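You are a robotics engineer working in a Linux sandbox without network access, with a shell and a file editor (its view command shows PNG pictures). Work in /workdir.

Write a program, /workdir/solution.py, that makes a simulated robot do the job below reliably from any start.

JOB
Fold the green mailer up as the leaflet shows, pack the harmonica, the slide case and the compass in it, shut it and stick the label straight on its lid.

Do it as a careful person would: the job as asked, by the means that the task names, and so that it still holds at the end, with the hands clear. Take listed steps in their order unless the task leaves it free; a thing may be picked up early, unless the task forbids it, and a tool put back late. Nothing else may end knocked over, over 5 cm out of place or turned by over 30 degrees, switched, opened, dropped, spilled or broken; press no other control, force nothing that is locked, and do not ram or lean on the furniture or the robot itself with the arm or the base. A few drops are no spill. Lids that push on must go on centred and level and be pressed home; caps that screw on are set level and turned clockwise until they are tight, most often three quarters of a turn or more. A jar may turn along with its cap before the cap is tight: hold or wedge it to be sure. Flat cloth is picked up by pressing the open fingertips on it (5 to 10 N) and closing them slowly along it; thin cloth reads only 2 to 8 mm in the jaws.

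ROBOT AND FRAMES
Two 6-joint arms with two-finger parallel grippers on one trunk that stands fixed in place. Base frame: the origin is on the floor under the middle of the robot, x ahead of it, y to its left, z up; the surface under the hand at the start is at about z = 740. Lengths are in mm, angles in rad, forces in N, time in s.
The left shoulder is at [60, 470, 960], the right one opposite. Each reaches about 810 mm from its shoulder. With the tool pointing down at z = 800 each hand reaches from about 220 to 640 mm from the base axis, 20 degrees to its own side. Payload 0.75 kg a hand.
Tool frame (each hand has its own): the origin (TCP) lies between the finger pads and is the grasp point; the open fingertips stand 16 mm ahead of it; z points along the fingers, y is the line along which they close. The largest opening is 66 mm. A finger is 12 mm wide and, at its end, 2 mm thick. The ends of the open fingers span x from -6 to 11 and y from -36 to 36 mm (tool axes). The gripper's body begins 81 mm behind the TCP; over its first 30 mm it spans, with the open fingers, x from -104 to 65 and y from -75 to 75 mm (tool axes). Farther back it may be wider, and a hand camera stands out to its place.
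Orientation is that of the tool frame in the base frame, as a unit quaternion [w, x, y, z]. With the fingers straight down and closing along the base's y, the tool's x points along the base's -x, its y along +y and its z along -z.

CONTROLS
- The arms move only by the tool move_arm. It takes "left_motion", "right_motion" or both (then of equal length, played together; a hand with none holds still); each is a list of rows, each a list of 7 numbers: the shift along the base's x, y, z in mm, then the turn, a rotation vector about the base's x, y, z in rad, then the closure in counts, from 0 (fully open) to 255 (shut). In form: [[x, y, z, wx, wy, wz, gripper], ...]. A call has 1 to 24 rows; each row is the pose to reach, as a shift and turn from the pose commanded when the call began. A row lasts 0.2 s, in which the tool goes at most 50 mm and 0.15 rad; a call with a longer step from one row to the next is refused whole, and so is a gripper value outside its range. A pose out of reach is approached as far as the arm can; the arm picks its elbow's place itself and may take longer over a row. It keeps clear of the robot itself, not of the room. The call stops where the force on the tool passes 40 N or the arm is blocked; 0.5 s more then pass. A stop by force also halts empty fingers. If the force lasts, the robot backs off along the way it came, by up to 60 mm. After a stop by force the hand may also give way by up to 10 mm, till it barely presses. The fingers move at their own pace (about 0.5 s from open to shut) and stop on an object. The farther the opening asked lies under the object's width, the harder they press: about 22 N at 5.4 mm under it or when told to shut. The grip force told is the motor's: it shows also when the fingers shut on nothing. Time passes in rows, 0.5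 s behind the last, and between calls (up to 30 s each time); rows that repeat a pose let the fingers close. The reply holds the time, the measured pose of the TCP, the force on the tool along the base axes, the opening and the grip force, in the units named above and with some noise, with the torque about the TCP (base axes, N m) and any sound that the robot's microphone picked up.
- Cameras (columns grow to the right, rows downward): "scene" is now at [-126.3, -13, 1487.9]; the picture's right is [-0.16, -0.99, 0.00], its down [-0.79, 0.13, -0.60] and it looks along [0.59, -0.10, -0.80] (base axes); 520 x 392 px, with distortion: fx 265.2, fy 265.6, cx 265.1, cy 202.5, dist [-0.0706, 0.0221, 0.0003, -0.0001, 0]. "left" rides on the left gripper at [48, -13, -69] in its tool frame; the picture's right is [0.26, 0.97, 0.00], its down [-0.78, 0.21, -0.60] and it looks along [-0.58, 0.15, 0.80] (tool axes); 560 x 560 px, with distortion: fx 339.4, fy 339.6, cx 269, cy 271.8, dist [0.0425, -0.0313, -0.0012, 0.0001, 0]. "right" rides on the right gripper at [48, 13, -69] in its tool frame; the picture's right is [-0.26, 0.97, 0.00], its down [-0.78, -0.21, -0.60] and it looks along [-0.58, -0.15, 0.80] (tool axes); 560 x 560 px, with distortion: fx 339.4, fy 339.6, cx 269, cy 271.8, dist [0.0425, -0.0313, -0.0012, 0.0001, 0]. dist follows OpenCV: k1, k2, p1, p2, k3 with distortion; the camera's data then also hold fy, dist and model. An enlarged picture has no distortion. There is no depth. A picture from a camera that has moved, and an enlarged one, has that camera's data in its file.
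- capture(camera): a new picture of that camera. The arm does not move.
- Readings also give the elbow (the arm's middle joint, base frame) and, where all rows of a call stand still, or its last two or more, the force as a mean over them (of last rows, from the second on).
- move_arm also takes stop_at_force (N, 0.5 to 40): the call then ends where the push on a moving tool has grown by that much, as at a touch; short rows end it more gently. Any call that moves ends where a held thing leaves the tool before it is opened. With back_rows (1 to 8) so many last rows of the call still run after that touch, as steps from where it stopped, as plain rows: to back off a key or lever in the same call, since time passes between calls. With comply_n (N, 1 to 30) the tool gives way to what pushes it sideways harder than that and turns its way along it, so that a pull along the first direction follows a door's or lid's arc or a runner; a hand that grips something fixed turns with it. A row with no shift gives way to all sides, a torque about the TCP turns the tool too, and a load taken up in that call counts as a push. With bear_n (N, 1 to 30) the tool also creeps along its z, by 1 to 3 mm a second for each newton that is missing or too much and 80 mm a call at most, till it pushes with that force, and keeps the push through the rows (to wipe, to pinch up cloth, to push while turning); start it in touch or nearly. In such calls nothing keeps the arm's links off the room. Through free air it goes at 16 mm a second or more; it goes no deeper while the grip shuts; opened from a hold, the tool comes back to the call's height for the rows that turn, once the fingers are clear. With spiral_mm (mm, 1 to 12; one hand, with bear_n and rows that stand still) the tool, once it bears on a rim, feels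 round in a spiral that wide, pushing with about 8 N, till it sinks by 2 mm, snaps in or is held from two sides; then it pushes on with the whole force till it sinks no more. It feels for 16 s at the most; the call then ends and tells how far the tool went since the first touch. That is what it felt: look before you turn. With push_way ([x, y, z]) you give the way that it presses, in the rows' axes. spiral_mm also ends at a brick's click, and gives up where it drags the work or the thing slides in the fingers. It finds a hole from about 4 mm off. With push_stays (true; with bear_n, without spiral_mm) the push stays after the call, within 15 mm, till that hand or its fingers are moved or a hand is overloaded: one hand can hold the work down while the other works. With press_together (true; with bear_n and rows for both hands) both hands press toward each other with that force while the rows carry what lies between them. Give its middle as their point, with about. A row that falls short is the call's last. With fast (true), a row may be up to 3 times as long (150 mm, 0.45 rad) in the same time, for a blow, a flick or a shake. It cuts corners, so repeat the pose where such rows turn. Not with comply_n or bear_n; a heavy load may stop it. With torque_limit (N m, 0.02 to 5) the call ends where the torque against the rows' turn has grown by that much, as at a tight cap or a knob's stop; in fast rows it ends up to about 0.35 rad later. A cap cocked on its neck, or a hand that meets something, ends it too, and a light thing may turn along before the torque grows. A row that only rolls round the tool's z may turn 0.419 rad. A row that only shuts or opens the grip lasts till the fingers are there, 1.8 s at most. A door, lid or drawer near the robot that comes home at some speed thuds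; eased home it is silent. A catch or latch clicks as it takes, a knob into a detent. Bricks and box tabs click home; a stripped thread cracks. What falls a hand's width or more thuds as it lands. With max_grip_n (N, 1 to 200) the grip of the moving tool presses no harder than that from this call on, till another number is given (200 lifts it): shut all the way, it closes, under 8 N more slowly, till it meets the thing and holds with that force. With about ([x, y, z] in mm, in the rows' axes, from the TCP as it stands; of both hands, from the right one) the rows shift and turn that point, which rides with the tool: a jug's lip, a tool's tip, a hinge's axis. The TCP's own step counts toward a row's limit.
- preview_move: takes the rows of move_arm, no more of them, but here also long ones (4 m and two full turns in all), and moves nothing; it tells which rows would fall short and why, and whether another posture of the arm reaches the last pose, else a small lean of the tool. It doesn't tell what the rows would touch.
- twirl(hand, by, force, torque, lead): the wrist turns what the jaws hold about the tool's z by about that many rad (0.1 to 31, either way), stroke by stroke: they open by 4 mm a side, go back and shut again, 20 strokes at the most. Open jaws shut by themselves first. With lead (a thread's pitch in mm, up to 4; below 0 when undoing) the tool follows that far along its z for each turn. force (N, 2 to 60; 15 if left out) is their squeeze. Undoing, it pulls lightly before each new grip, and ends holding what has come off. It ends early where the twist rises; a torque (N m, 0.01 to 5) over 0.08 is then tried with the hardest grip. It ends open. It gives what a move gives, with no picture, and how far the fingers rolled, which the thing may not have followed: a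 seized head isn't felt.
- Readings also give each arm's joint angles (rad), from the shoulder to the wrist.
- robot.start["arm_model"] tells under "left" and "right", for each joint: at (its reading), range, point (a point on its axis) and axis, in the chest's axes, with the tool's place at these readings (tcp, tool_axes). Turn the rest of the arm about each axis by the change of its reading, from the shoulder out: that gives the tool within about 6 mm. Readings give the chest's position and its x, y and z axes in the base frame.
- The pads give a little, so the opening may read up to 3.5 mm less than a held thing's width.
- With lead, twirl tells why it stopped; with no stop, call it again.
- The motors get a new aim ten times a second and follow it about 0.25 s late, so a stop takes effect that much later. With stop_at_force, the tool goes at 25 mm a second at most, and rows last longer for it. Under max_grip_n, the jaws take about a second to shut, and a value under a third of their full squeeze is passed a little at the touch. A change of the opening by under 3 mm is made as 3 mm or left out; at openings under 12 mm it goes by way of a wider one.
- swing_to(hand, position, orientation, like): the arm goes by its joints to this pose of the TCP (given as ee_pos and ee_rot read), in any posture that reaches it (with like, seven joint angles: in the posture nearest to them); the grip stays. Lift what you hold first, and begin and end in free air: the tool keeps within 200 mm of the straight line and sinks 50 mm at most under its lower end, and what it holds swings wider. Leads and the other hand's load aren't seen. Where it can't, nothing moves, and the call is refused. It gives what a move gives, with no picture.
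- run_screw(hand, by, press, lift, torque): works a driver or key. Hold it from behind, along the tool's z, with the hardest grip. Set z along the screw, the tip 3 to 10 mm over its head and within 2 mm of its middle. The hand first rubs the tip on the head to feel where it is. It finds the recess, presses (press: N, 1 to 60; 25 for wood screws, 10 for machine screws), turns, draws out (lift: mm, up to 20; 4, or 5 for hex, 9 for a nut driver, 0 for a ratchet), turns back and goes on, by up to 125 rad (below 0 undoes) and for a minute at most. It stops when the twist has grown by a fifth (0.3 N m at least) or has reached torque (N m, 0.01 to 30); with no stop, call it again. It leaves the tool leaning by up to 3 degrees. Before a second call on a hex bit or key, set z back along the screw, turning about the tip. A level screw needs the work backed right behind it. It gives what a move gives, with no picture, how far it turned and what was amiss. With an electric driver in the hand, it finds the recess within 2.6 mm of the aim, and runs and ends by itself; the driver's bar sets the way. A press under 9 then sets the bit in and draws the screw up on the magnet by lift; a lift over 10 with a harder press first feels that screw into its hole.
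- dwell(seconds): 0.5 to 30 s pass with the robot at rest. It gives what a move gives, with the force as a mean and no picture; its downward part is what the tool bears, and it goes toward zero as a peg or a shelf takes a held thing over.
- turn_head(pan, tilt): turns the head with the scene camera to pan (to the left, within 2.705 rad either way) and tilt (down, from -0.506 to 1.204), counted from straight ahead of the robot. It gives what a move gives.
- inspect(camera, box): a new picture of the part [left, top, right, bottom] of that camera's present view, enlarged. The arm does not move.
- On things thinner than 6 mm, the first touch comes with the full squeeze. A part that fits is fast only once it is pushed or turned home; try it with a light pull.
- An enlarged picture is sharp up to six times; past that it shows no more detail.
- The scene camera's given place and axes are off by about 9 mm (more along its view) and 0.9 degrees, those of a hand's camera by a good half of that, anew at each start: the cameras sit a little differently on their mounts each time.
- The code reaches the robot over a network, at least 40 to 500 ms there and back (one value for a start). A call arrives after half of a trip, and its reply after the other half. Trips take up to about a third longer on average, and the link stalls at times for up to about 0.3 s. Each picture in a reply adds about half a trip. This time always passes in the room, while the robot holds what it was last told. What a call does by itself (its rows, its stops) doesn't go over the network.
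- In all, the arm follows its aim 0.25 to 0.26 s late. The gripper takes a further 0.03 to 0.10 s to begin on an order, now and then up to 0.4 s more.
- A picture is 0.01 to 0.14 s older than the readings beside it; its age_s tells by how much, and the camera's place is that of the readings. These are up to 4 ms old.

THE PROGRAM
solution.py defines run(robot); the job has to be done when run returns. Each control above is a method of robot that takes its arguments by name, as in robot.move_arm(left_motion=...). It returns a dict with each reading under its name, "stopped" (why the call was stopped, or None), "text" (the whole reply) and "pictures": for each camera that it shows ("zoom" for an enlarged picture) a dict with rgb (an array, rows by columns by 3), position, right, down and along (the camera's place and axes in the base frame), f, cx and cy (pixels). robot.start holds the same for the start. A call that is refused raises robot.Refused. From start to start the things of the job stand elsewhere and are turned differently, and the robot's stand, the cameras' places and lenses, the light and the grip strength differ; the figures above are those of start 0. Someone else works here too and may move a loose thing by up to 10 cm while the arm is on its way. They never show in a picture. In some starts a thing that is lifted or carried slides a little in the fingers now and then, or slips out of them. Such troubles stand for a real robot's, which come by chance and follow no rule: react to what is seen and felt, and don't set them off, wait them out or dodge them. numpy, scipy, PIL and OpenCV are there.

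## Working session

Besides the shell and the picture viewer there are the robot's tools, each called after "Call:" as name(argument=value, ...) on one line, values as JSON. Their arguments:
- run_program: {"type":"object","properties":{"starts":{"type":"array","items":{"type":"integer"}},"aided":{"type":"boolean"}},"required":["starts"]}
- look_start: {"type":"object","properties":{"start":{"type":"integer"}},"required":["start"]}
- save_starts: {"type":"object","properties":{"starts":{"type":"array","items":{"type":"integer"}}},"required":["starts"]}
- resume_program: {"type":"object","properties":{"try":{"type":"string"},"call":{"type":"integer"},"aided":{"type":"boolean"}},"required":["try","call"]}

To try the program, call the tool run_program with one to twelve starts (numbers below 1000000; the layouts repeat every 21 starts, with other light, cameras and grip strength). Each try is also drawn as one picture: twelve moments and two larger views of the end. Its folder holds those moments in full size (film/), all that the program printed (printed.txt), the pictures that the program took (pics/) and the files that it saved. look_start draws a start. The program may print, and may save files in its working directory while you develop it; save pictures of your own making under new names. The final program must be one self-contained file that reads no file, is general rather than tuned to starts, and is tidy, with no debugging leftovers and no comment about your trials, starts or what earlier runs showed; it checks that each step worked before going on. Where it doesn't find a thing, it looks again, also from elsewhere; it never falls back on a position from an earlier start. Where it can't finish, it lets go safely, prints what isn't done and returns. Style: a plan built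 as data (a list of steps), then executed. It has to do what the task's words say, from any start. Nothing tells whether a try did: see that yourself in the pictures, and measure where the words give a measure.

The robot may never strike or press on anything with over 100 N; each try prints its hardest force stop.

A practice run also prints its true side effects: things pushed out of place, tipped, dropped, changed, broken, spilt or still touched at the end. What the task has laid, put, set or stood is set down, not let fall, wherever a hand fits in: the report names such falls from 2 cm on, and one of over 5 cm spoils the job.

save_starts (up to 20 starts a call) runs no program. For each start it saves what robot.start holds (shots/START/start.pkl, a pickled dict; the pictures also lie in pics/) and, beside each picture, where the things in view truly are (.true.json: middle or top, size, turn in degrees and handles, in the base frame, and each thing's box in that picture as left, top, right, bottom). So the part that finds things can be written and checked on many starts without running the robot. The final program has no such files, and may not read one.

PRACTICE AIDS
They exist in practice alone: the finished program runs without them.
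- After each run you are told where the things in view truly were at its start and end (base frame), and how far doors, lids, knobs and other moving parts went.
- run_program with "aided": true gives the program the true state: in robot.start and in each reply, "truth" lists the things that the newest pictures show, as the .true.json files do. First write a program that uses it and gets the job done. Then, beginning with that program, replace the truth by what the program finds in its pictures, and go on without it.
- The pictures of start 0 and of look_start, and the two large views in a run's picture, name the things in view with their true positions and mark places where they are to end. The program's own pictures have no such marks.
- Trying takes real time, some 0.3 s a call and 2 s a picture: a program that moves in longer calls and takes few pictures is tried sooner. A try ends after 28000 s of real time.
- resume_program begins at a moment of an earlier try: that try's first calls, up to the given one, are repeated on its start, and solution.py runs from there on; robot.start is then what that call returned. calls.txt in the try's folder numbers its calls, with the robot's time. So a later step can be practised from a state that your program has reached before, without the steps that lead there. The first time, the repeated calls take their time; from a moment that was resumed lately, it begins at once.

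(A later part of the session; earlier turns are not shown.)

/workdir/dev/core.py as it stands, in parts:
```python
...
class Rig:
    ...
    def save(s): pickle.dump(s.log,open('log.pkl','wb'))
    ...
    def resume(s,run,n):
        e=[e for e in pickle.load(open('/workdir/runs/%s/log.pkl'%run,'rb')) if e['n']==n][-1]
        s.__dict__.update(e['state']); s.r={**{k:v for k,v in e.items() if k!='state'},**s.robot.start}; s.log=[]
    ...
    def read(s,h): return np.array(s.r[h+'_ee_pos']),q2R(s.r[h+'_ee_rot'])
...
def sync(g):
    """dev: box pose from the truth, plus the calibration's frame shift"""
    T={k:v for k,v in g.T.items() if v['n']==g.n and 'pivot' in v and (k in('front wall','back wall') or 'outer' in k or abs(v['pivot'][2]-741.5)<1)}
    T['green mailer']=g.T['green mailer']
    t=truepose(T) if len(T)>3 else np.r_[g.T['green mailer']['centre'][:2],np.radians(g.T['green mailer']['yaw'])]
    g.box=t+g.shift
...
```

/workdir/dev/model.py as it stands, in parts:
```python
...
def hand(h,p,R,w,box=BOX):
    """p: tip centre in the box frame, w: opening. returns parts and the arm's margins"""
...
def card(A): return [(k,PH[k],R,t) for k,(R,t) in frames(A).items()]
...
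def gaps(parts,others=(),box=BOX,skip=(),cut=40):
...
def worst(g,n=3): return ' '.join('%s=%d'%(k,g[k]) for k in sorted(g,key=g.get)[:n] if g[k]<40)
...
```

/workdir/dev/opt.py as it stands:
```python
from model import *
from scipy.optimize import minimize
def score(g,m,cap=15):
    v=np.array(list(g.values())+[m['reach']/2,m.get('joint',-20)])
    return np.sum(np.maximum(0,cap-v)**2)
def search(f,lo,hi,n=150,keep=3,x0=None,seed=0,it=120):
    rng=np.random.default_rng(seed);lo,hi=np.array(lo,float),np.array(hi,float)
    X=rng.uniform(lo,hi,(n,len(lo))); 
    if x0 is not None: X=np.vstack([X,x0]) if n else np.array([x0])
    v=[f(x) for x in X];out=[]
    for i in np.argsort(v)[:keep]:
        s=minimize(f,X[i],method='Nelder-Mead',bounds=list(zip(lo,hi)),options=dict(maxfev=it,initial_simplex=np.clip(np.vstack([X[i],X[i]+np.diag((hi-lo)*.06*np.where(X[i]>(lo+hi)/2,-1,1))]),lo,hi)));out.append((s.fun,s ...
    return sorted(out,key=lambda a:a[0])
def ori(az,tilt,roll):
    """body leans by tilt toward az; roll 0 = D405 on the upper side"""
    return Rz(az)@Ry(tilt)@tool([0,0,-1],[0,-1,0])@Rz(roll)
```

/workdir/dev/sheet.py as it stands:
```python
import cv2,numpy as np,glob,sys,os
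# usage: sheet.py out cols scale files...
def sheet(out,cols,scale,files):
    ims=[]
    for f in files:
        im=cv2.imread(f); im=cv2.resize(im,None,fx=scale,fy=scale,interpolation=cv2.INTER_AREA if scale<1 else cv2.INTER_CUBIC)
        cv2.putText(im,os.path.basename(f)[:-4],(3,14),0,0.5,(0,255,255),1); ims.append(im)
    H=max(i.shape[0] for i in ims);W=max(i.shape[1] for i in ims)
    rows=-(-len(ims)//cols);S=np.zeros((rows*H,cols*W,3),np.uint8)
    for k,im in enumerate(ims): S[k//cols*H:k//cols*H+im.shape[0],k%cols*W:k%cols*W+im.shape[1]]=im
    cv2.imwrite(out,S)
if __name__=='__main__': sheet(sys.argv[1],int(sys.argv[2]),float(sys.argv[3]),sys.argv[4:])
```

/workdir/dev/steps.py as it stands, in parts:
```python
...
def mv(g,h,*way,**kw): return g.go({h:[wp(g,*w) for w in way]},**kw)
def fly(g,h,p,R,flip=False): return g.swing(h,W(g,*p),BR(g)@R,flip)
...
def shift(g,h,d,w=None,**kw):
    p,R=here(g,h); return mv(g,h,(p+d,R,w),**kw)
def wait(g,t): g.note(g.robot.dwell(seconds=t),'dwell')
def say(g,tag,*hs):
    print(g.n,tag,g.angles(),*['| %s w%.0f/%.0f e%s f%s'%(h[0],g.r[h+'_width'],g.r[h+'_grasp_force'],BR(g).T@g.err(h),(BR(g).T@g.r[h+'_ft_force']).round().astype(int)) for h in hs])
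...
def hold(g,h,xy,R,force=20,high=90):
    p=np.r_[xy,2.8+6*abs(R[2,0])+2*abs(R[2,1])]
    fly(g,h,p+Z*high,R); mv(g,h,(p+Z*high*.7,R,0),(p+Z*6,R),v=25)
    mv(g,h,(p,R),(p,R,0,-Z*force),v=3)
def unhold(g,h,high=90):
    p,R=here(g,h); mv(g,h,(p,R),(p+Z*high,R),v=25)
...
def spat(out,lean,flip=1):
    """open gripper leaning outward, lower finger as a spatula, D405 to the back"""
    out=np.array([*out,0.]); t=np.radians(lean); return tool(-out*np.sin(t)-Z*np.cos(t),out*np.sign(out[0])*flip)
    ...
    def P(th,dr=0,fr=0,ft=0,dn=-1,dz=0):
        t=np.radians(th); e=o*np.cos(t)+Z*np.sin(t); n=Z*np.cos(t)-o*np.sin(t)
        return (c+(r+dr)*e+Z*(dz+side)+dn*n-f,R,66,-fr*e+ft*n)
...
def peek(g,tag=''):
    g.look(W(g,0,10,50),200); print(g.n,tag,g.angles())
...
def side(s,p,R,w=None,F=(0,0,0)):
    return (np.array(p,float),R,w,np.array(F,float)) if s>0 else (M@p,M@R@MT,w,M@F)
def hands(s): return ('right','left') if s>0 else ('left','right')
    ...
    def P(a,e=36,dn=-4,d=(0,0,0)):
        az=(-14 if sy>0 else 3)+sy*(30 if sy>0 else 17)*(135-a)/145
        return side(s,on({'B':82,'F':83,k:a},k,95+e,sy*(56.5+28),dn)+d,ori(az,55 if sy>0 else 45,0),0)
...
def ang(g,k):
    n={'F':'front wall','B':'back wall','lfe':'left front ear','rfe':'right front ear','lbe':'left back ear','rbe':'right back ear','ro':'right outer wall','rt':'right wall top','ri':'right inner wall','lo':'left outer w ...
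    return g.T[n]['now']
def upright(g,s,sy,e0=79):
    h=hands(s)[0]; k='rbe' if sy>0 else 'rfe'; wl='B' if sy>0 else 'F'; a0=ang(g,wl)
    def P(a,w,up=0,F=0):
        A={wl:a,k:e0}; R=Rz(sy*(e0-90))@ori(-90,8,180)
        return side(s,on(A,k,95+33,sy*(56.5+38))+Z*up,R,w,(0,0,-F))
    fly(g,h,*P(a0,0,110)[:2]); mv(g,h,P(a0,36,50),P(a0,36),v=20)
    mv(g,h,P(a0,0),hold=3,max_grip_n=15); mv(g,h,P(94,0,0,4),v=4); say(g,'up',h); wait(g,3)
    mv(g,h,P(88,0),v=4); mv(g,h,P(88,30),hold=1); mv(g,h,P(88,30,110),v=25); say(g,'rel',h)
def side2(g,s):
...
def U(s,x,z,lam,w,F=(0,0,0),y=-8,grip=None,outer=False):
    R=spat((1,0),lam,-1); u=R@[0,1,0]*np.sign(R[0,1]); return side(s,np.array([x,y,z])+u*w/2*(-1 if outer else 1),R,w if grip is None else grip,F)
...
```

Call:
resume_program(try="037_start11", call=228, aided=true)

```text
start 11: the program ran to its end; ended at 770 s after 17 calls; force stops 0; side effects: ml box is still touched; ml box right side is still touched; ml box right inner is still touched; ml box lid is still touched; picture: runs/039_start11/film.png
truly, at the start (base frame, mm): green mailer middle [356.0, -4.0, 741.0], turned -90.0 degrees; harmonica middle [379.0, -297.0, 757.0], turned 5.0 degrees; green mailer inside top [360.0, -4.0, 743.0], turned -90.0 degrees; slide case middle [365.0, -468.0, 756.0], turned 6.0 degrees; compass middle [402.0, -382.0, 756.0], turned -18.0 degrees; label middle [367.0, 372.0, 815.0], turned -97.0 degrees; green mailer front wall middle [271.0, -4.0, 741.0], turned to 0.0 degrees (shut 90.0, open 0.0); green mailer left front ear middle [272.0, 116.0, 741.0], turned to -0.0 degrees (shut 90.0, open 0.0); green mailer left outer wall middle [357.0, 123.0, 741.0], turned to -0.0 degrees (shut 90.0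, open 0.0); green mailer right front ear middle [271.0, -123.0, 741.0], turned to -0.0 degrees (shut 90.0, open 0.0); green mailer back wall middle [442.0, -5.0, 741.0], turned to -0.0 degrees (shut 90.0, open 0.0); green mailer right outer wall middle [355.0, -132.0, 741.0], turned to -0.0 degrees (shut 90.0, open 0.0); green mailer left wall top middle [357.0, 156.0, 741.0], turned to 0.0 degrees (shut 90.0, open 0.0); green mailer left back ear middle [441.0, 115.0, 741.0], turned to 0.0 degrees (shut 90.0, open 0.0); green mailer right wall top middle [355.0, -164.0, 741.0], turned to 0.0 degrees (shut 90.0, open 0.0); green mailer left inner wall middle [357.0, 187.0, 741.0], turned to 0.0 degrees (shut 90.0, open 0.0)
truly, at the end (base frame, mm): green mailer middle [376.0, 25.0, 742.0], turned -86.0 degrees; harmonica middle [378.0, -297.0, 757.0], turned 5.0 degrees; green mailer inside top [380.0, 25.0, 743.0], turned -86.0 degrees; slide case middle [365.0, -468.0, 756.0], turned 6.0 degrees; compass middle [402.0, -382.0, 756.0], turned -18.0 degrees; label middle [367.0, 372.0, 815.0], turned -97.0 degrees; green mailer right wall top middle [382.0, -71.0, 802.0], turned to 59.8 degrees (shut 90.0, open 0.0); green mailer right inner wall middle [382.0, -63.0, 775.0], turned to 109.5 degrees (shut 90.0, open 0.0); green mailer right outer wall middle [383.0, -74.0, 771.0], turned to 89.5 degrees (shut 90.0, open 0.0); green mailer right front ear middle [346.0, -73.0, 773.0], turned to 89.4 degrees (shut 90.0, open 0.0); green mailer front wall middle [315.0, 20.0, 770.0], turned to 80.8 degrees (shut 90.0, open 0.0); green mailer back wall middle [437.0, 29.0, 770.0], turned to 80.3 degrees (shut 90.0, open 0.0); green mailer left front ear middle [332.0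, 122.0, 773.0], turned to 78.9 degrees (shut 90.0, open 0.0); green mailer left back ear middle [406.0, 127.0, 773.0], turned to 77.0 degrees (shut 90.0, open 0.0); green mailer left outer wall middle [367.0, 152.0, 742.0], turned to 0.4 degrees (shut 90.0, open 0.0); green mailer right lid wing middle [459.0, -78.0, 854.0], turned to -1.3 degrees (shut 90.0, open 0.0)
truly, parts that move: green mailer front wall turns from 90 (shut) to 0 (open) degrees: 0 at the start, 0 to 81.7 on the way, 80.8 at the end; green mailer left front ear turns from 90 (shut) to 0 (open) degrees: -0 at the start, -0 to 78.9 on the way, 78.9 at the end; green mailer left outer wall turns from 90 (shut) to 0 (open) degrees: -0 at the start, -0 to 0.4 on the way, 0.4 at the end; green mailer right front ear turns from 90 (shut) to 0 (open) degrees: -0 at the start, -0 to 96.2 on the way, 89.4 at the end; green mailer back wall turns from 90 (shut) to 0 (open) degrees: -0 at the start, -0 to 80.3 on the way, 80.3 at the end; green mailer right outer wall turns from 90 (shut) to 0 (open) degrees: -0 at the start, -0 to 91.3 on the way, 89.5 at the end; green mailer left wall top turns from 90 (shut) to 0 (open) degrees: 0 at the start, 0 to 0 on the way, 0 at the end; green mailer left back ear turns from 90 (shut) to 0 (open) degrees: 0 at the start, 0 to 77 on the way, 77 at the end
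231 b box 370,20,741,-91/0 F=80 rfe=84 B=78 ro=69 rt=53 ri=2 rbe=83
233 c box 370,20,741,-91/0 F=80 rfe=90 B=77 ro=89 rt=60 ri=6 rbe=93
235 35 box 370,20,741,-91/0 F=81 rfe=96 B=78 ro=91 rt=69 ri=16 rbe=100
  [236] stopped in row 8 (right hand): the held thing left the tool; the commanded pose is now the measured one
238 15 box 371,20,742,-91/0 F=81 rfe=95 B=79 ro=91 rt=67 ri=45 rbe=98
238  box 371,20,742,-91/0 F=81 rfe=95 B=79 ro=91 rt=67 ri=45 rbe=98 | r w44/4 e[-1.1  2.4  5.6] f[13 -5 -2]
240 0 box 377,25,742,-86/0 F=81 rfe=89 B=79 ro=87 rt=67 ri=66 rbe=89
240  box 377,25,742,-86/0 F=81 rfe=89 B=79 ro=87 rt=67 ri=66 rbe=89 | r w32/2 e[-1.2 14.5 15.5] f[13 -1  4]
  [241] stopped in row 3 (right hand): the held thing left the tool; the commanded pose is now the measured one
243 w22 box 377,25,742,-85/0 F=81 rfe=89 B=80 ro=88 rt=63 ri=88 rbe=89
243  box 377,25,742,-85/0 F=81 rfe=89 B=80 ro=88 rt=63 ri=88 rbe=89 | r w20/4 e[-1.7 12.8 15.5] f[-1  8 -4]
245 shut box 376,25,742,-86/0 F=81 rfe=89 B=80 ro=89 rt=60 ri=109 rbe=90
245  box 376,25,742,-86/0 F=81 rfe=89 B=80 ro=89 rt=60 ri=109 rbe=90 | r w14/13 e[-4.7 10.4 15.3] f[0 5 0]
```

```bash
cd /workdir; python dev/sheet.py pics/a.png 3 1.0 $(ls runs/039_start11/pics/*_zoom.png | tail -6); python - <<'E'
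import sys; sys.path.insert(0,'/workdir/dev')
from steps import *; from model import *
for lam,w,x,z in((35,58,101,30),(15,45,101,32),(0,33,101,31)):
    p,R,*_=U(1,x,z,lam,w,outer=True)
    parts,m=hand('right',p,R,w); print(lam,worst(gaps(parts,card({'F':81,'B':79,'fe':89,'be':89,'ro':90,'rt':67,'ri':66}),skip=('f+','f-')),6))
E
```

```text
35 r:d405/rw=-6 r:brk/rw=19 r:d405/L=25 r:brk/L=36 r:d405/T=38
15 r:d405/rw=-11 r:d405/L=0 r:d405/T=8 r:brk/rw=19 r:brk/L=20 r:brk/T=23
0 r:d405/T=-19 r:d405/rw=-18 r:d405/L=-17 r:brk/L=19 r:brk/rw=19 r:brk/T=22
```

View /workdir/pics/a.png

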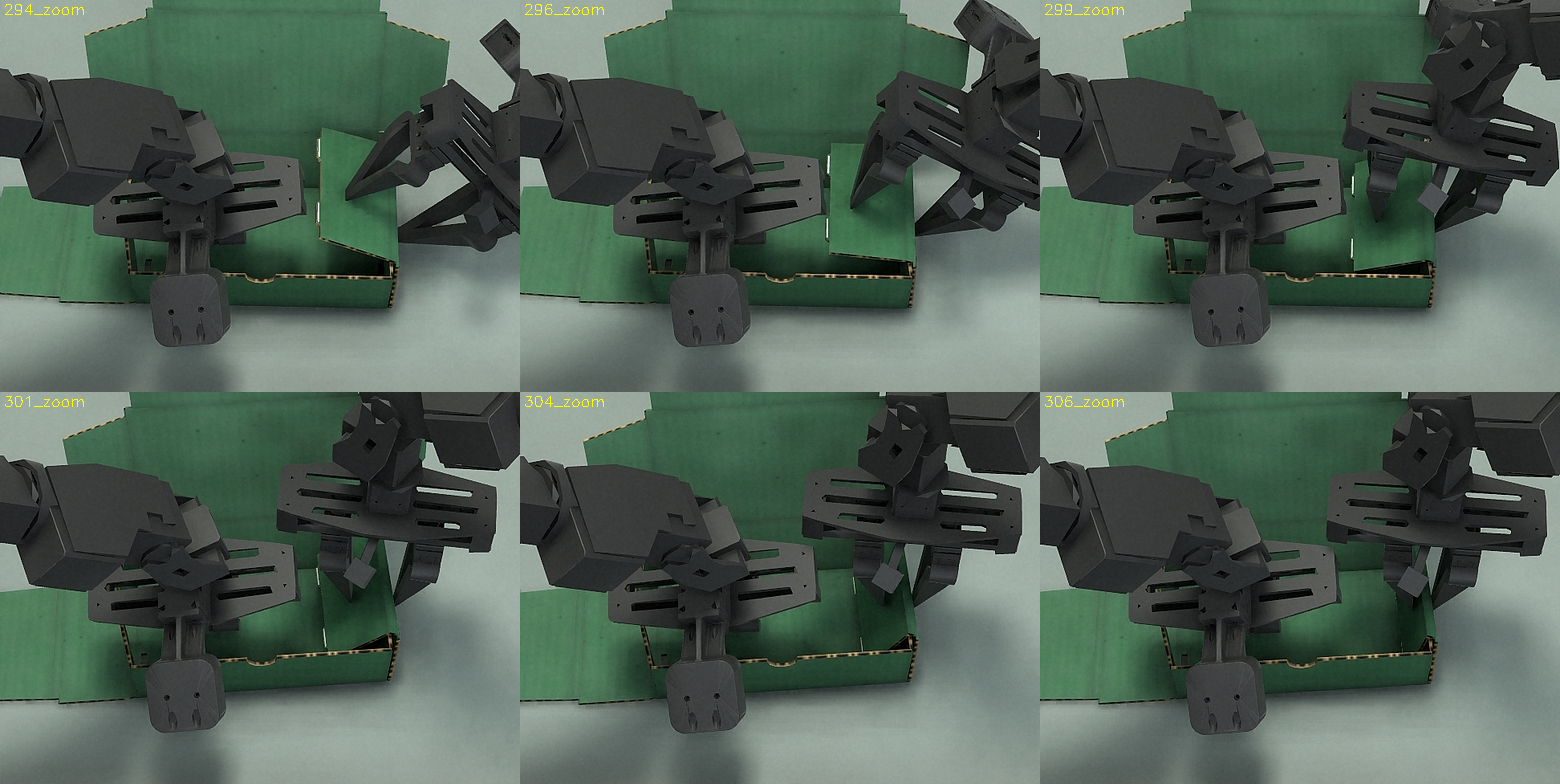

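```bash
cd /workdir; python - <<'E'
import sys; sys.path.insert(0,'/workdir/dev')
from steps import *; from model import *
def UU(s,x,z,lam,w,y=-8,outer=False,fl=1,fw=10):
    R=Rx(fw)@spat((1,0),lam,fl); u=R@[0,1,0]*np.sign(R[0,1]); return side(s,np.array([x,y,z])+u*w/2*(-1 if outer else 1),R)
hp,hR,*_=side(1,(-24,9,5),ori(240,20,148)); H,_=hand('left',hp,hR,0)
for fl,fw in((1,0),(1,10),(-1,25),(-1,35)):
  print(fl,fw)
  for lam,w,x,z,ro,rt,ri in((10,66,222,0,0,0,0),(25,20,66,86,76,70,10),(54,64,243,13,30,35,0),(54,64,101,28,90,60,5),(35,58,101,30,90,67,15),(15,45,101,32,90,67,45),(0,33,101,31,90,67,66),(0,10,100,20,90,80,100)):
    p,R,*_=UU(1,x,z,lam,w,outer=True,fl=fl,fw=fw)
    parts,m=hand('right',p,R,w); print('  ',lam,worst(gaps(parts,card({'F':85,'B':88,'fe':89,'be':89,'ro':ro,'rt':rt,'ri':ri})+H,skip=('f+/r','f-/r','f+/base','f-/base')),4),m['q'].round()[3:],round(m['reach']))
E
```

```text
1 0
   10  [  14.   33. -152.] 213
   25 r:cam/rw=7 r:cam/L=10 r:cam/T=12 r:f-/l:rail=12 [  27.   39. -151.] 154
   54 r:rail/table=35 [ 89.  52. 114.] 287
   54 r:cam/rw=13 r:f-/l:rail=29 r:f+/F=33 r:f-/F=38 [100.  42. 128.] 229
   35 r:cam/rw=5 r:f-/l:rail=22 r:f+/F=32 r:f-/F=36 [ 60.  29. 172.] 196
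   15 r:cam/rw=5 r:rail/l:rail=10 r:cam/L=13 r:f-/l:rail=15 [  15.   40. -142.] 148
   0 r:rail/l:rail=-9 r:cam/L=5 r:cam/rw=5 r:f-/l:rail=6 [  -0.   56. -127.] 109
   0 r:rail/l:rail=-11 r:cam/rw=5 r:cam/L=9 r:f-/F=25 [   0.   53. -128.] 118
1 10
   10 r:d405/robot=22 [   1.   20. -139.] 242
   25 r:f-/l:rail=12 r:cam/rw=21 r:cam/L=21 r:cam/T=22 [  18.   27. -146.] 177
   54 r:d405/robot=27 r:rail/table=30 [101.  50.  96.] 312
   54 r:cam/rw=18 r:d405/robot=27 r:f-/l:rail=28 r:f-/F=29 [114.  39. 108.] 250
   35 r:cam/rw=19 r:f-/l:rail=21 r:d405/robot=23 r:f-/F=26 [ 74.  18. 155.] 220
   15 r:rail/l:rail=12 r:f-/l:rail=15 r:cam/rw=21 r:cam/L=22 [   3.   29. -131.] 172
   0 r:rail/l:rail=-6 r:f-/l:rail=7 r:rail/l:body=17 r:body/l:rail=19 [ -11.   47. -116.] 131
   0 r:rail/l:rail=-10 r:f-/F=15 r:f+/F=16 r:cam/L=21 [ -12.   45. -116.] 140
-1 25
   10 r:rail/rfe=37 [-76.  12. 121.] 275
   25 r:f+/l:rail=11 r:d405/T=19 r:f-/l:rail=30 r:d405/L=35 [-22.  13.  71.] 205
   54 r:rail/table=25 [ 119.   53. -111.] 341
   54 r:f+/F=18 r:d405/rw=26 r:f+/l:rail=28 r:f-/F=31 [ 138.   40. -103.] 274
   35 r:f+/F=16 r:d405/rw=19 r:f+/l:rail=22 r:f-/F=26 [ 152.   11. -108.] 249
   15 r:d405/T=3 r:f+/F=14 r:rail/l:rail=15 r:d405/L=15 [-40.  19.  91.] 200
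   0 r:rail/l:rail=-5 r:d405/T=0 r:f+/l:rail=7 r:d405/L=10 [-35.  40.  88.] 157
   0 r:rail/l:rail=-11 r:d405/T=0 r:d405/L=1 r:f+/F=5 [-37.  37.  90.] 166
-1 35
   10 r:arm/robot=25 r:body/robot=26 r:rail/rfe=36 r:rail/F=36 [-112.   23.  159.] 294
   25 r:f+/l:rail=12 r:f-/l:rail=29 r:f-/F=33 r:d405/T=33 [-82.  14. 129.] 223
   54 r:rail/table=21 [ 130.   60. -129.] 358
   54 r:f+/F=11 r:f+/l:rail=28 r:f-/F=30 r:cam/ro=34 [ 152.   46. -122.] 288
   35 r:f+/F=8 r:f+/l:rail=22 r:cam/F=23 r:cam/rfe=24 [-171.   21. -146.] 266
   15 r:f+/F=7 r:rail/l:rail=15 r:f+/l:rail=15 r:f-/F=18 [-78.  22. 129.] 217
   0 r:rail/l:rail=-4 r:f+/F=4 r:f+/l:rail=6 r:f-/F=10 [-54.  40. 108.] 171
   0 r:f+/F=-3 r:rail/l:rail=-3 r:f-/F=8 r:cam/F=19 [-57.  38. 111.] 181
```

```bash
cd /workdir; cat >> dev/steps.py <<'E'
def V(s,x,z,lam,w,F=(0,0,0),y=0,grip=None,outer=False,fw=10):
    R=Rx(fw)@spat((1,0),lam,1); u=R@[0,1,0]*np.sign(R[0,1]); return side(s,np.array([x,y,z])+u*w/2*(-1 if outer else 1),R,w if grip is None else grip,F)
def roll3(g,s):
    h,o=hands(s); I=(-2,0,0)
    def L(x,z,lam,w,F=I,grip=None): return V(s,x,z,lam,w,F,grip=grip,outer=True)
    fly(g,h,*V(s,210,130,12,40)[:2]); sync(g)
    mv(g,h,V(s,210,110,12,40),V(s,205,65,12,40),v=20)
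    mv(g,h,V(s,165,70,14,50,I),V(s,135,80,17,60,I),V(s,105,83,20,66,I),v=9); peek(g,'b')
    mv(g,h,V(s,80,80,22,66,I),V(s,64,72,22,62,I),v=6); peek(g,'c')
    mv(g,h,V(s,61,60,20,54,I),L(101,37,16,42),v=5); peek(g,'d'); say(g,'',h)
    unhold(g,o,120); sync(g)
    mv(g,h,L(101,34,8,36),L(101,30,2,30),v=4,w=.05); peek(g,'0'); say(g,'',h)
    mv(g,h,L(100,24,0,20,(0,0,-2)),v=2); peek(g,'w20'); say(g,'',h)
    mv(g,h,L(100,22,0,10,(0,0,-4),grip=0),v=2,hold=3,max_grip_n=15); peek(g,'shut'); say(g,'',h)
    mv(g,h,L(100,22,0,10,(0,0,-8),grip=0),v=2,hold=5,max_grip_n=200); peek(g,'hard'); say(g,'',h)
E
cat > solution.py <<'E'
import sys; sys.path.insert(0,'/workdir/dev')
from steps import *
def run(robot):
    g=Rig(robot); g.resume('037_start11',228); g.mute=('left front ear','left back ear')
    try:
        shift(g,'right',(20,0,60)); roll3(g,1)
    finally: g.save()
E
python dev/dry.py
```

```text
dry done
```

Call:
resume_program(try="037_start11", call=228, aided=true)

```text
start 11: the program crashed; ended at 765 s after 10 calls; force stops 0; side effects: ml box right side is still touched; ml box right inner is still touched; picture: runs/040_start11/film.png
truly, at the start (base frame, mm): green mailer middle [356.0, -4.0, 741.0], turned -90.0 degrees; harmonica middle [379.0, -297.0, 757.0], turned 5.0 degrees; green mailer inside top [360.0, -4.0, 743.0], turned -90.0 degrees; slide case middle [365.0, -468.0, 756.0], turned 6.0 degrees; compass middle [402.0, -382.0, 756.0], turned -18.0 degrees; label middle [367.0, 372.0, 815.0], turned -97.0 degrees; green mailer front wall middle [271.0, -4.0, 741.0], turned to 0.0 degrees (shut 90.0, open 0.0); green mailer left front ear middle [272.0, 116.0, 741.0], turned to -0.0 degrees (shut 90.0, open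 0.0); green mailer left outer wall middle [357.0, 123.0, 741.0], turned to -0.0 degrees (shut 90.0, open 0.0); green mailer right front ear middle [271.0, -123.0, 741.0], turned to -0.0 degrees (shut 90.0, open 0.0); green mailer back wall middle [442.0, -5.0, 741.0], turned to -0.0 degrees (shut 90.0, open 0.0); green mailer right outer wall middle [355.0, -132.0, 741.0], turned to -0.0 degrees (shut 90.0, open 0.0); green mailer left wall top middle [357.0, 156.0, 741.0], turned to 0.0 degrees (shut 90.0, open 0.0); green mailer left back ear middle [441.0, 115.0, 741.0], turned to 0.0 degrees (shut 90.0, open 0.0); green mailer right wall top middle [355.0, -164.0, 741.0], turned to 0.0 degrees (shut 90.0, open 0.0); green mailer left inner wall middle [357.0, 187.0, 741.0], turned to 0.0 degrees (shut 90.0, open 0.0)
truly, at the end (base frame, mm): green mailer middle [369.0, 25.0, 741.0], turned -91.0 degrees; harmonica middle [378.0, -297.0, 757.0], turned 5.0 degrees; green mailer inside top [373.0, 24.0, 743.0], turned -91.0 degrees; slide case middle [365.0, -468.0, 756.0], turned 6.0 degrees; compass middle [402.0, -382.0, 756.0], turned -18.0 degrees; label middle [367.0, 372.0, 815.0], turned -97.0 degrees; green mailer right wall top middle [367.0, -69.0, 801.0], turned to 72.1 degrees (shut 90.0, open 0.0); green mailer right inner wall middle [368.0, -38.0, 797.0], turned to 26.8 degrees (shut 90.0, open 0.0); green mailer right outer wall middle [367.0, -73.0, 771.0], turned to 90.9 degrees (shut 90.0, open 0.0); green mailer right front ear middle [331.0, -66.0, 773.0], turned to 97.2 degrees (shut 90.0, open 0.0); green mailer front wall middle [308.0, 26.0, 770.0], turned to 80.6 degrees (shut 90.0, open 0.0); green mailer left front ear middle [334.0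, 125.0, 773.0], turned to 78.8 degrees (shut 90.0, open 0.0); green mailer back wall middle [431.0, 23.0, 770.0], turned to 79.3 degrees (shut 90.0, open 0.0); green mailer left back ear middle [409.0, 124.0, 773.0], turned to 77.0 degrees (shut 90.0, open 0.0); green mailer right lid wing middle [446.0, -85.0, 853.0], turned to -1.3 degrees (shut 90.0, open 0.0); green mailer lid middle [447.0, 23.0, 852.0], turned to -0.7 degrees (shut 90.0, open 0.0)
truly, parts that move: green mailer front wall turns from 90 (shut) to 0 (open) degrees: 0 at the start, 0 to 81.7 on the way, 80.6 at the end; green mailer left front ear turns from 90 (shut) to 0 (open) degrees: -0 at the start, -0 to 78.9 on the way, 78.8 at the end; green mailer left outer wall turns from 90 (shut) to 0 (open) degrees: -0 at the start, -0 to -0 on the way, 0 at the end; green mailer right front ear turns from 90 (shut) to 0 (open) degrees: -0 at the start, -0 to 104.3 on the way, 97.2 at the end; green mailer back wall turns from 90 (shut) to 0 (open) degrees: -0 at the start, -0 to 79.3 on the way, 79.3 at the end; green mailer right outer wall turns from 90 (shut) to 0 (open) degrees: -0 at the start, -0 to 92.4 on the way, 90.9 at the end; green mailer left wall top turns from 90 (shut) to 0 (open) degrees: 0 at the start, 0 to 0 on the way, 0 at the end; green mailer left back ear turns from 90 (shut) to 0 (open) degrees: 0 at the start, 0 to 77 on the way, 77 at the end
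233 b box 370,20,741,-91/0 F=80 rfe=84 B=78 ro=69 rt=55 ri=3 rbe=83
235 c box 370,20,741,-91/0 F=80 rfe=91 B=78 ro=89 rt=66 ri=7 rbe=95
237 d box 370,20,741,-91/0 F=81 rfe=104 B=79 ro=92 rt=71 ri=26 rbe=105
237  box 370,20,741,-91/0 F=81 rfe=104 B=79 ro=92 rt=71 ri=26 rbe=105 | r w43/4 e[-2.7  3.3  9.6] f[ 8 -3 10]
  [238] stopped in row 10 (left hand): the arm was blocked (hand on the other arm); the commanded pose is now the measured one
Traceback (most recent call last):
  File "solution.py", line 6, in run
    shift(g,'right',(20,0,60)); roll3(g,1)
                                ~~~~~^^^^^
  File "/workdir/dev/steps.py", line 210, in roll3
    unhold(g,o,120); sync(g)
    ~~~~~~^^^^^^^^^
  File "/workdir/dev/steps.py", line 22, in unhold
    p,R=here(g,h); mv(g,h,(p,R),(p+Z*high,R),v=25)
                   ~~^^^^^^^^^^^^^^^^^^^^^^^^^^^^^
  File "/workdir/dev/steps.py", line 7, in mv
    def mv(g,h,*way,**kw): return g.go({h:[wp(g,*w) for w in way]},**kw)
                                  ~~~~^^^^^^^^^^^^^^^^^^^^^^^^^^^^^^^^^^
  File "/workdir/dev/core.py", line 125, in go
    return s.follow(P,**kw)
           ~~~~~~~~^^^^^^^^
  File "/workdir/dev/core.py", line 112, in follow
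    return s.send(C,**kw)
           ~~~~~~^^^^^^^^
  File "/workdir/dev/core.py", line 95, in send
    raise RuntimeError('stop')
RuntimeError: stop
```

```bash
cd /workdir; cat > dev/t1.py <<'E'
import sys; sys.path.insert(0,'/workdir/dev')
from steps import *; from model import *; from opt import *
RH=[]
for a,k in (((66,86,25,20),1),((64,72,22,62),0),((61,60,20,54),0),((101,34,8,36),1),((101,30,2,30),1),((100,22,0,10),1)):
    p,R,*_=V(1,*a,outer=k); RH+=[(n+str(len(RH)//7),*r) for n,*r in hand('right',p,R,a[3])[0][:7] if n[2:] in('f-','f+','rail','d405','body')]
C=[c for c in card({'F':90,'B':90,'fe':90,'be':90,'ro':90,'rt':70,'ri':20}) if c[0] in('F','B','L','lw','lfe','lbe','ri','T')]
def f(x,show=0):
    R=ori(*x[2:]); p=np.r_[x[:2],2.8+6*abs(R[2,0])+2*abs(R[2,1])]
    parts,m=hand('left',p,R,0); g=gaps(parts,RH+C)
    if show: print(x.round(),worst(g,6),m['q'].round(),round(m['reach']))
    return score(g,m,22)+.02*x[3]**2-x[0]*.3
for v,x in search(f,(-70,-25,120,0,-180),(0,25,280,30,180),n=60,keep=4,it=90): print(round(v),end=' '); f(x,1)
E
time python dev/t1.py
```

```text
618 [-46.  -4. 275.  15. -84.] l:f+/F=8 l:cam/r:rail3=9 l:rail/L=10 l:cam/r:rail2=16 l:f+/lfe=18 l:rail/lw=19 [ 60.  44.  82. -18.  48. 161.] 103
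652 [-36.  -8. 120.   0. 118.] l:rail/L=1 l:cam/r:rail3=8 l:cam/ri=18 l:cam/r:rail2=18 l:f+/F=20 l:cam/r:f-2=21 [ 55.  49.  72.   0.  59. 147.] 71
822 [ -56.   -1.  270.   15. -137.] l:f+/F=1 l:f-/lfe=6 l:f-/lbe=16 l:f-/F=17 l:rail/L=17 l:rail/lw=18 [  59.   43.   86.  -18.   45. -152.] 114
968 [ -16.   -1.  196.   20. -156.] l:rail/L=0 l:cam/r:rail3=7 l:cam/r:rail2=8 l:rail/lw=13 l:rail/F=17 l:f+/F=18 [ 53.  42.  88.  13.  32. 125.] 120
real	0m3.957s
user	0m3.773s
sys	0m0.152s
```

```bash
cd /workdir; python - <<'E'
s=open('/workdir/dev/steps.py').read()
s=s.replace("""    unhold(g,o,120); sync(g)
    mv(g,h,L(101,34,8,36)""","""    mv(g,h,L(101,34,8,36)""")
open('/workdir/dev/steps.py','w').write(s)
E
cat > solution.py <<'E'
import sys; sys.path.insert(0,'/workdir/dev')
from steps import *
def run(robot):
    g=Rig(robot); g.resume('037_start11',228); g.mute=('left front ear','left back ear')
    try:
        shift(g,'right',(20,0,60)); unhold(g,'left',120); hold(g,'left',(-132,-10),ori(200,22,0),14); roll3(g,1)
    finally: g.save()
E
python dev/dry.py; python - <<'E'
import sys; sys.path.insert(0,'/workdir/dev')
from steps import *; from model import *
parts,m=hand('left',(-132,-10,5),ori(200,22,0),0); print(worst(gaps(parts,card({'F':80,'B':80,'fe':78,'be':78})),6),m)
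E
```

```text
dry done
l:f+/lo=0 l:f-/lo=0 l:f+/lt=10 l:f-/lt=11 l:f+/li=14 l:f-/li=15 {'reach': np.float64(218.3714368411434), 'joint': np.float64(39.99606629072987), 'q': array([ 44.6,  30. , 114.4,  31.2,  18.1, -53.7])}
```

Call:
resume_program(try="037_start11", call=228, aided=true)

```text
start 11: the program ran to its end; ended at 786 s after 24 calls; force stops 0; side effects: ml box right side is still touched; ml box right inner is still touched; ml box left side is still touched; picture: runs/041_start11/film.png
truly, at the start (base frame, mm): green mailer middle [356.0, -4.0, 741.0], turned -90.0 degrees; harmonica middle [379.0, -297.0, 757.0], turned 5.0 degrees; green mailer inside top [360.0, -4.0, 743.0], turned -90.0 degrees; slide case middle [365.0, -468.0, 756.0], turned 6.0 degrees; compass middle [402.0, -382.0, 756.0], turned -18.0 degrees; label middle [367.0, 372.0, 815.0], turned -97.0 degrees; green mailer front wall middle [271.0, -4.0, 741.0], turned to 0.0 degrees (shut 90.0, open 0.0); green mailer left front ear middle [272.0, 116.0, 741.0], turned to -0.0 degrees (shut 90.0, open 0.0); green mailer left outer wall middle [357.0, 123.0, 741.0], turned to -0.0 degrees (shut 90.0, open 0.0); green mailer right front ear middle [271.0, -123.0, 741.0], turned to -0.0 degrees (shut 90.0, open 0.0); green mailer back wall middle [442.0, -5.0, 741.0], turned to -0.0 degrees (shut 90.0, open 0.0); green mailer right outer wall middle [355.0, -132.0, 741.0], turned to -0.0 degrees (shut 90.0, open 0.0); green mailer left wall top middle [357.0, 156.0, 741.0], turned to 0.0 degrees (shut 90.0, open 0.0); green mailer left back ear middle [441.0, 115.0, 741.0], turned to 0.0 degrees (shut 90.0, open 0.0); green mailer right wall top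 middle [355.0, -164.0, 741.0], turned to 0.0 degrees (shut 90.0, open 0.0); green mailer left inner wall middle [357.0, 187.0, 741.0], turned to 0.0 degrees (shut 90.0, open 0.0)
truly, at the end (base frame, mm): green mailer middle [373.0, 21.0, 741.0], turned -91.0 degrees; harmonica middle [378.0, -297.0, 757.0], turned 5.0 degrees; green mailer inside top [377.0, 21.0, 743.0], turned -91.0 degrees; slide case middle [365.0, -468.0, 756.0], turned 6.0 degrees; compass middle [402.0, -382.0, 756.0], turned -18.0 degrees; label middle [367.0, 372.0, 815.0], turned -97.0 degrees; green mailer right wall top middle [372.0, -74.0, 801.0], turned to 65.7 degrees (shut 90.0, open 0.0); green mailer right inner wall middle [372.0, -71.0, 774.0], turned to 114.2 degrees (shut 90.0, open 0.0); green mailer right outer wall middle [372.0, -77.0, 771.0], turned to 90.1 degrees (shut 90.0, open 0.0); green mailer left outer wall middle [374.0, 149.0, 741.0], turned to -0.0 degrees (shut 90.0, open 0.0); green mailer left wall top middle [375.0, 181.0, 741.0], turned to 0.3 degrees (shut 90.0, open 0.0); green mailer right front ear middle [337.0, -73.0, 772.0], turned to 89.7 degrees (shut 90.0, open 0.0); green mailer left front ear middle [338.0, 121.0, 772.0], turned to 78.9 degrees (shut 90.0, open 0.0); green mailer left inner wall middle [375.0, 213.0, 742.0], turned to -0.1 degrees (shut 90.0, open 0.0); green mailer left back ear middle [410.0, 121.0, 772.0], turned to 77.0 degrees (shut 90.0, open 0.0); green mailer right lid wing middle [445.0, -88.0, 854.0], turned to -1.3 degrees (shut 90.0, open 0.0)
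truly, parts that move: green mailer front wall turns from 90 (shut) to 0 (open) degrees: 0 at the start, 0 to 81.7 on the way, 81.7 at the end; green mailer left front ear turns from 90 (shut) to 0 (open) degrees: -0 at the start, -0 to 78.9 on the way, 78.9 at the end; green mailer left outer wall turns from 90 (shut) to 0 (open) degrees: -0 at the start, -0 to -0 on the way, -0 at the end; green mailer right front ear turns from 90 (shut) to 0 (open) degrees: -0 at the start, -0 to 105.1 on the way, 89.7 at the end; green mailer back wall turns from 90 (shut) to 0 (open) degrees: -0 at the start, -0 to 78.2 on the way, 78.2 at the end; green mailer right outer wall turns from 90 (shut) to 0 (open) degrees: -0 at the start, -0 to 92.5 on the way, 90.1 at the end; green mailer left wall top turns from 90 (shut) to 0 (open) degrees: 0 at the start, 0 to 0.3 on the way, 0.3 at the end; green mailer left back ear turns from 90 (shut) to 0 (open) degrees: 0 at the start, 0 to 77 on the way, 77 at the end
237 b box 371,19,742,-91/0 rfe=84 ro=68 rt=56 ri=3 rbe=83
239 c box 371,19,742,-91/0 rfe=91 ro=89 rt=66 ri=8 rbe=95
241 d box 371,19,741,-91/0 rfe=105 ro=92 rt=70 ri=29 rbe=105
241  box 371,19,741,-91/0 rfe=105 ro=92 rt=70 ri=29 rbe=105 | r w44/4 e[-3.3  2.8  8.5] f[ 9 -3  7]
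  [242] stopped in row 6 (right hand): the held thing left the tool; the commanded pose is now the measured one
244 0 box 371,20,742,-91/0 rfe=89 ro=88 rt=64 ri=77 rbe=90
244  box 371,20,742,-91/0 rfe=89 ro=88 rt=64 ri=77 rbe=90 | r w30/1 e[-1.2  2.2  7.5] f[ 6 -2  1]
  [245] stopped in row 3 (right hand): the held thing left the tool; the commanded pose is now the measured one
  [246] stopped in row 2 (right hand): the held thing left the tool; the commanded pose is now the measured one
248 w20 box 374,21,741,-90/0 rfe=90 ro=89 rt=66 ri=93 rbe=90
248  box 374,21,741,-90/0 rfe=90 ro=89 rt=66 ri=93 rbe=90 | r w20/3 e[-1.4  6.  12.1] f[ 9 -3  6]
250 shut box 373,21,742,-91/0 rfe=90 ro=90 rt=67 ri=112 rbe=90
250  box 373,21,742,-91/0 rfe=90 ro=90 rt=67 ri=112 rbe=90 | r w10/12 e[-2.5  5.5 12.1] f[-1  4 -1]
252 hard box 373,21,741,-91/0 rfe=90 ro=90 rt=66 ri=114 rbe=90
252  box 373,21,741,-91/0 rfe=90 ro=90 rt=66 ri=114 rbe=90 | r w8/25 e[-2.3  5.5 11.9] f[ 4 -1 16]
```

```bash
cd /workdir
python - <<'E'
s=open('/workdir/dev/steps.py').read()
s=s.replace("def upright(g,s,sy,e0=79):","def upright(g,s,sy,e0=79,a0=79):").replace("; a0=ang(g,wl)\n","\n").replace("mv(g,h,P(94,0,0,4),v=4); say(g,'up',h); wait(g,3)","mv(g,h,P(92,0,0,8),v=3); say(g,'up',h); peek(g)").replace("mv(g,h,P(88,30,110),v=25); say(g,'rel',h)","mv(g,h,P(88,30,70),v=25); peek(g,'rel')").replace("fly(g,h,*P(a0,0,110)[:2])","fly(g,h,*P(a0,0,80)[:2])")
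open('/workdir/dev/steps.py','w').write(s)
E
cat > solution.py <<'E'
import sys; sys.path.insert(0,'/workdir/dev')
from steps import *
def run(robot):
    g=Rig(robot); g.resume('041_start11',252); g.mute=('left front ear','left back ear','right front ear','right back ear')
    try:
        unhold(g,'left',110); sync(g); upright(g,-1,1); sync(g); upright(g,-1,-1); say(g,'end','right')
    finally: g.save()
E
python dev/dry.py
```

```text
dry done
```

Call:
resume_program(try="041_start11", call=252, aided=true)

```text
start 11: the program ran to its end; ended at 816 s after 19 calls; force stops 0; side effects: ml box right side is still touched; ml box right inner is still touched; picture: runs/042_start11/film.png
truly, at the start (base frame, mm): green mailer middle [356.0, -4.0, 741.0], turned -90.0 degrees; harmonica middle [379.0, -297.0, 757.0], turned 5.0 degrees; green mailer inside top [360.0, -4.0, 743.0], turned -90.0 degrees; slide case middle [365.0, -468.0, 756.0], turned 6.0 degrees; compass middle [402.0, -382.0, 756.0], turned -18.0 degrees; label middle [367.0, 372.0, 815.0], turned -97.0 degrees; green mailer front wall middle [271.0, -4.0, 741.0], turned to 0.0 degrees (shut 90.0, open 0.0); green mailer left front ear middle [272.0, 116.0, 741.0], turned to -0.0 degrees (shut 90.0, open 0.0); green mailer left outer wall middle [357.0, 123.0, 741.0], turned to -0.0 degrees (shut 90.0, open 0.0); green mailer right front ear middle [271.0, -123.0, 741.0], turned to -0.0 degrees (shut 90.0, open 0.0); green mailer back wall middle [442.0, -5.0, 741.0], turned to -0.0 degrees (shut 90.0, open 0.0); green mailer right outer wall middle [355.0, -132.0, 741.0], turned to -0.0 degrees (shut 90.0, open 0.0); green mailer left wall top middle [357.0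, 156.0, 741.0], turned to 0.0 degrees (shut 90.0, open 0.0); green mailer left back ear middle [441.0, 115.0, 741.0], turned to 0.0 degrees (shut 90.0, open 0.0); green mailer right wall top middle [355.0, -164.0, 741.0], turned to 0.0 degrees (shut 90.0, open 0.0); green mailer left inner wall middle [357.0, 187.0, 741.0], turned to 0.0 degrees (shut 90.0, open 0.0)
truly, at the end (base frame, mm): green mailer middle [372.0, 27.0, 743.0], turned -93.0 degrees; harmonica middle [378.0, -297.0, 757.0], turned 5.0 degrees; green mailer inside top [376.0, 26.0, 744.0], turned -93.0 degrees; slide case middle [365.0, -468.0, 756.0], turned 6.0 degrees; compass middle [402.0, -382.0, 756.0], turned -18.0 degrees; label middle [367.0, 372.0, 815.0], turned -97.0 degrees; green mailer right wall top middle [368.0, -69.0, 801.0], turned to 68.0 degrees (shut 90.0, open 0.0); green mailer right inner wall middle [368.0, -66.0, 774.0], turned to 112.0 degrees (shut 90.0, open 0.0); green mailer right outer wall middle [368.0, -72.0, 771.0], turned to 90.1 degrees (shut 90.0, open 0.0); green mailer right front ear middle [335.0, -67.0, 770.0], turned to 89.6 degrees (shut 90.0, open 0.0); green mailer left front ear middle [344.0, 127.0, 772.0], turned to 78.9 degrees (shut 90.0, open 0.0); green mailer right lid wing middle [433.0, -86.0, 855.0], turned to -1.3 degrees (shut 90.0, open 0.0); green mailer left lid wing middle [444.0, 130.0, 857.0], turned to -1.4 degrees (shut 90.0, open 0.0); green mailer front wall middle [315.0, 29.0, 771.0], turned to 88.5 degrees (shut 90.0, open 0.0); green mailer back wall middle [431.0, 23.0, 772.0], turned to 85.9 degrees (shut 90.0, open 0.0); green mailer left back ear middle [411.0, 125.0, 773.0], turned to 77.2 degrees (shut 90.0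, open 0.0)
truly, parts that move: green mailer front wall turns from 90 (shut) to 0 (open) degrees: 0 at the start, 0 to 88.5 on the way, 88.5 at the end; green mailer left front ear turns from 90 (shut) to 0 (open) degrees: -0 at the start, -0 to 97.3 on the way, 78.9 at the end; green mailer left outer wall turns from 90 (shut) to 0 (open) degrees: -0 at the start, -0 to -0 on the way, 0 at the end; green mailer right front ear turns from 90 (shut) to 0 (open) degrees: -0 at the start, -0 to 105.1 on the way, 89.6 at the end; green mailer back wall turns from 90 (shut) to 0 (open) degrees: -0 at the start, -0 to 85.9 on the way, 85.9 at the end; green mailer right outer wall turns from 90 (shut) to 0 (open) degrees: -0 at the start, -0 to 92.5 on the way, 90.1 at the end; green mailer left wall top turns from 90 (shut) to 0 (open) degrees: 0 at the start, 0 to 0.3 on the way, 0.3 at the end; green mailer left back ear turns from 90 (shut) to 0 (open) degrees: 0 at the start, 0 to 93.9 on the way, 77.2 at the end
257 up box 370,23,741,-89/0 ro=90 rt=66 ri=114 lw=-3 | l w3/16 e[5.7 2.1 2.6] f[ 9  7 13]
258  box 370,23,741,-89/0 ro=90 rt=66 ri=114 lw=-3
262 rel box 371,23,742,-90/0 ro=90 rt=66 ri=113
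266 up box 372,27,741,-93/0 ro=90 rt=67 ri=113 | l w2/15 e[ 4.9 -4.7  0.6] f[-1 -7 11]
267  box 372,27,741,-93/0 ro=90 rt=67 ri=113
271 rel box 372,27,743,-93/1 F=88 B=86 ro=90 rt=68 ri=112
271 end box 372,27,743,-93/1 F=88 B=86 ro=90 rt=68 ri=112 | r w8/25 e[-7.2  1.  11.5] f[-1 -1 16]
```

```bash
cd /workdir; ls runs | tail -3
cat > solution.py <<'E'
import sys; sys.path.insert(0,'/workdir/dev')
from steps import *
def run(robot):
    g=Rig(robot); g.resume('042_start11',271); g.mute=('left front ear','left back ear','right front ear','right back ear')
    h='right'
    def L(z,w,F=0,grip=None,lam=0): return V(1,100,z,lam,w,(0,0,-F),grip=grip,outer=True)
    try:
        sync(g)
        mv(g,h,L(34,10,4,0),v=2); peek(g,'relax')
        mv(g,h,L(34,10,4,0,-8),v=2,w=.04); peek(g,'tilt'); say(g,'',h)
        mv(g,h,L(34,10,4,0,0),v=2,w=.04)
        mv(g,h,L(34,10,4,0),hold=4,max_grip_n=10); peek(g,'light'); say(g,'',h)
        mv(g,h,L(14,10,6,0),v=2); peek(g,'slide'); say(g,'',h)
    finally: g.save()
E
python dev/dry.py
```

```text
040_start11
041_start11
042_start11
dry done
```

Call:
resume_program(try="042_start11", call=271, aided=true)

```text
start 11: the program ran to its end; ended at 829 s after 9 calls; force stops 0; side effects: ml box right side is still touched; ml box right inner is still touched; picture: runs/043_start11/film.png
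truly, at the start (base frame, mm): green mailer middle [356.0, -4.0, 741.0], turned -90.0 degrees; harmonica middle [379.0, -297.0, 757.0], turned 5.0 degrees; green mailer inside top [360.0, -4.0, 743.0], turned -90.0 degrees; slide case middle [365.0, -468.0, 756.0], turned 6.0 degrees; compass middle [402.0, -382.0, 756.0], turned -18.0 degrees; label middle [367.0, 372.0, 815.0], turned -97.0 degrees; green mailer front wall middle [271.0, -4.0, 741.0], turned to 0.0 degrees (shut 90.0, open 0.0); green mailer left front ear middle [272.0, 116.0, 741.0], turned to -0.0 degrees (shut 90.0, open 0.0); green mailer left outer wall middle [357.0, 123.0, 741.0], turned to -0.0 degrees (shut 90.0, open 0.0); green mailer right front ear middle [271.0, -123.0, 741.0], turned to -0.0 degrees (shut 90.0, open 0.0); green mailer back wall middle [442.0, -5.0, 741.0], turned to -0.0 degrees (shut 90.0, open 0.0); green mailer right outer wall middle [355.0, -132.0, 741.0], turned to -0.0 degrees (shut 90.0, open 0.0); green mailer left wall top middle [357.0, 156.0, 741.0], turned to 0.0 degrees (shut 90.0, open 0.0); green mailer left back ear middle [441.0, 115.0, 741.0], turned to 0.0 degrees (shut 90.0, open 0.0); green mailer right wall top middle [355.0, -164.0, 741.0], turned to 0.0 degrees (shut 90.0, open 0.0); green mailer left inner wall middle [357.0, 187.0, 741.0], turned to 0.0 degrees (shut 90.0, open 0.0)
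truly, at the end (base frame, mm): green mailer middle [372.0, 30.0, 741.0], turned -93.0 degrees; harmonica middle [378.0, -297.0, 757.0], turned 5.0 degrees; green mailer inside top [376.0, 30.0, 743.0], turned -93.0 degrees; slide case middle [365.0, -468.0, 756.0], turned 6.0 degrees; compass middle [402.0, -382.0, 756.0], turned -18.0 degrees; label middle [367.0, 372.0, 815.0], turned -97.0 degrees; green mailer right inner wall middle [368.0, -62.0, 773.0], turned to 111.7 degrees (shut 90.0, open 0.0); green mailer right outer wall middle [367.0, -68.0, 771.0], turned to 90.0 degrees (shut 90.0, open 0.0); green mailer right wall top middle [368.0, -65.0, 801.0], turned to 68.3 degrees (shut 90.0, open 0.0); green mailer left front ear middle [344.0, 131.0, 770.0], turned to 78.9 degrees (shut 90.0, open 0.0); green mailer right lid wing middle [434.0, -81.0, 855.0], turned to -1.3 degrees (shut 90.0, open 0.0); green mailer left lid wing middle [444.0, 135.0, 855.0], turned to -1.4 degrees (shut 90.0, open 0.0); green mailer front wall middle [315.0, 33.0, 770.0], turned to 88.3 degrees (shut 90.0, open 0.0); green mailer back wall middle [431.0, 27.0, 771.0], turned to 85.7 degrees (shut 90.0, open 0.0); green mailer left back ear middle [411.0, 129.0, 771.0], turned to 77.1 degrees (shut 90.0, open 0.0); green mailer left outer wall middle [378.0, 157.0, 742.0], turned to 0.7 degrees (shut 90.0, open 0.0)
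truly, parts that move: green mailer front wall turns from 90 (shut) to 0 (open) degrees: 0 at the start, 0 to 88.5 on the way, 88.3 at the end; green mailer left front ear turns from 90 (shut) to 0 (open) degrees: -0 at the start, -0 to 97.3 on the way, 78.9 at the end; green mailer left outer wall turns from 90 (shut) to 0 (open) degrees: -0 at the start, -0 to 0.9 on the way, 0.7 at the end; green mailer right front ear turns from 90 (shut) to 0 (open) degrees: -0 at the start, -0 to 90 on the way, 89.6 at the end; green mailer back wall turns from 90 (shut) to 0 (open) degrees: -0 at the start, -0 to 86.7 on the way, 85.7 at the end; green mailer right outer wall turns from 90 (shut) to 0 (open) degrees: -0 at the start, -0 to 90.4 on the way, 90 at the end; green mailer left wall top turns from 90 (shut) to 0 (open) degrees: 0 at the start, 0 to 0.3 on the way, 0.3 at the end; green mailer left back ear turns from 90 (shut) to 0 (open) degrees: 0 at the start, 0 to 93.9 on the way, 77.1 at the end
273 relax box 374,32,753,-93/0 F=88 B=86 ro=90 rt=68 ri=112
275 tilt box 375,30,745,-94/2 F=88 B=86 ro=90 rt=72 ri=108
275  box 375,30,745,-94/2 F=88 B=86 ro=90 rt=72 ri=108 | r w9/25 e[-3.9  1.8  7.4] f[ 8 -4  3]
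278 light box 370,28,744,-93/1 F=88 B=86 ro=90 rt=64 ri=116
278  box 370,28,744,-93/1 F=88 B=86 ro=90 rt=64 ri=116 | r w8/11 e[-0.7 -0.1  3.6] f[-6  2 -3]
280 slide box 372,30,741,-93/0 F=88 B=86 ro=90 rt=68 ri=112
280  box 372,30,741,-93/0 F=88 B=86 ro=90 rt=68 ri=112 | r w9/10 e[-3.1  2.3 12.1] f[ 0 -1 12]
```

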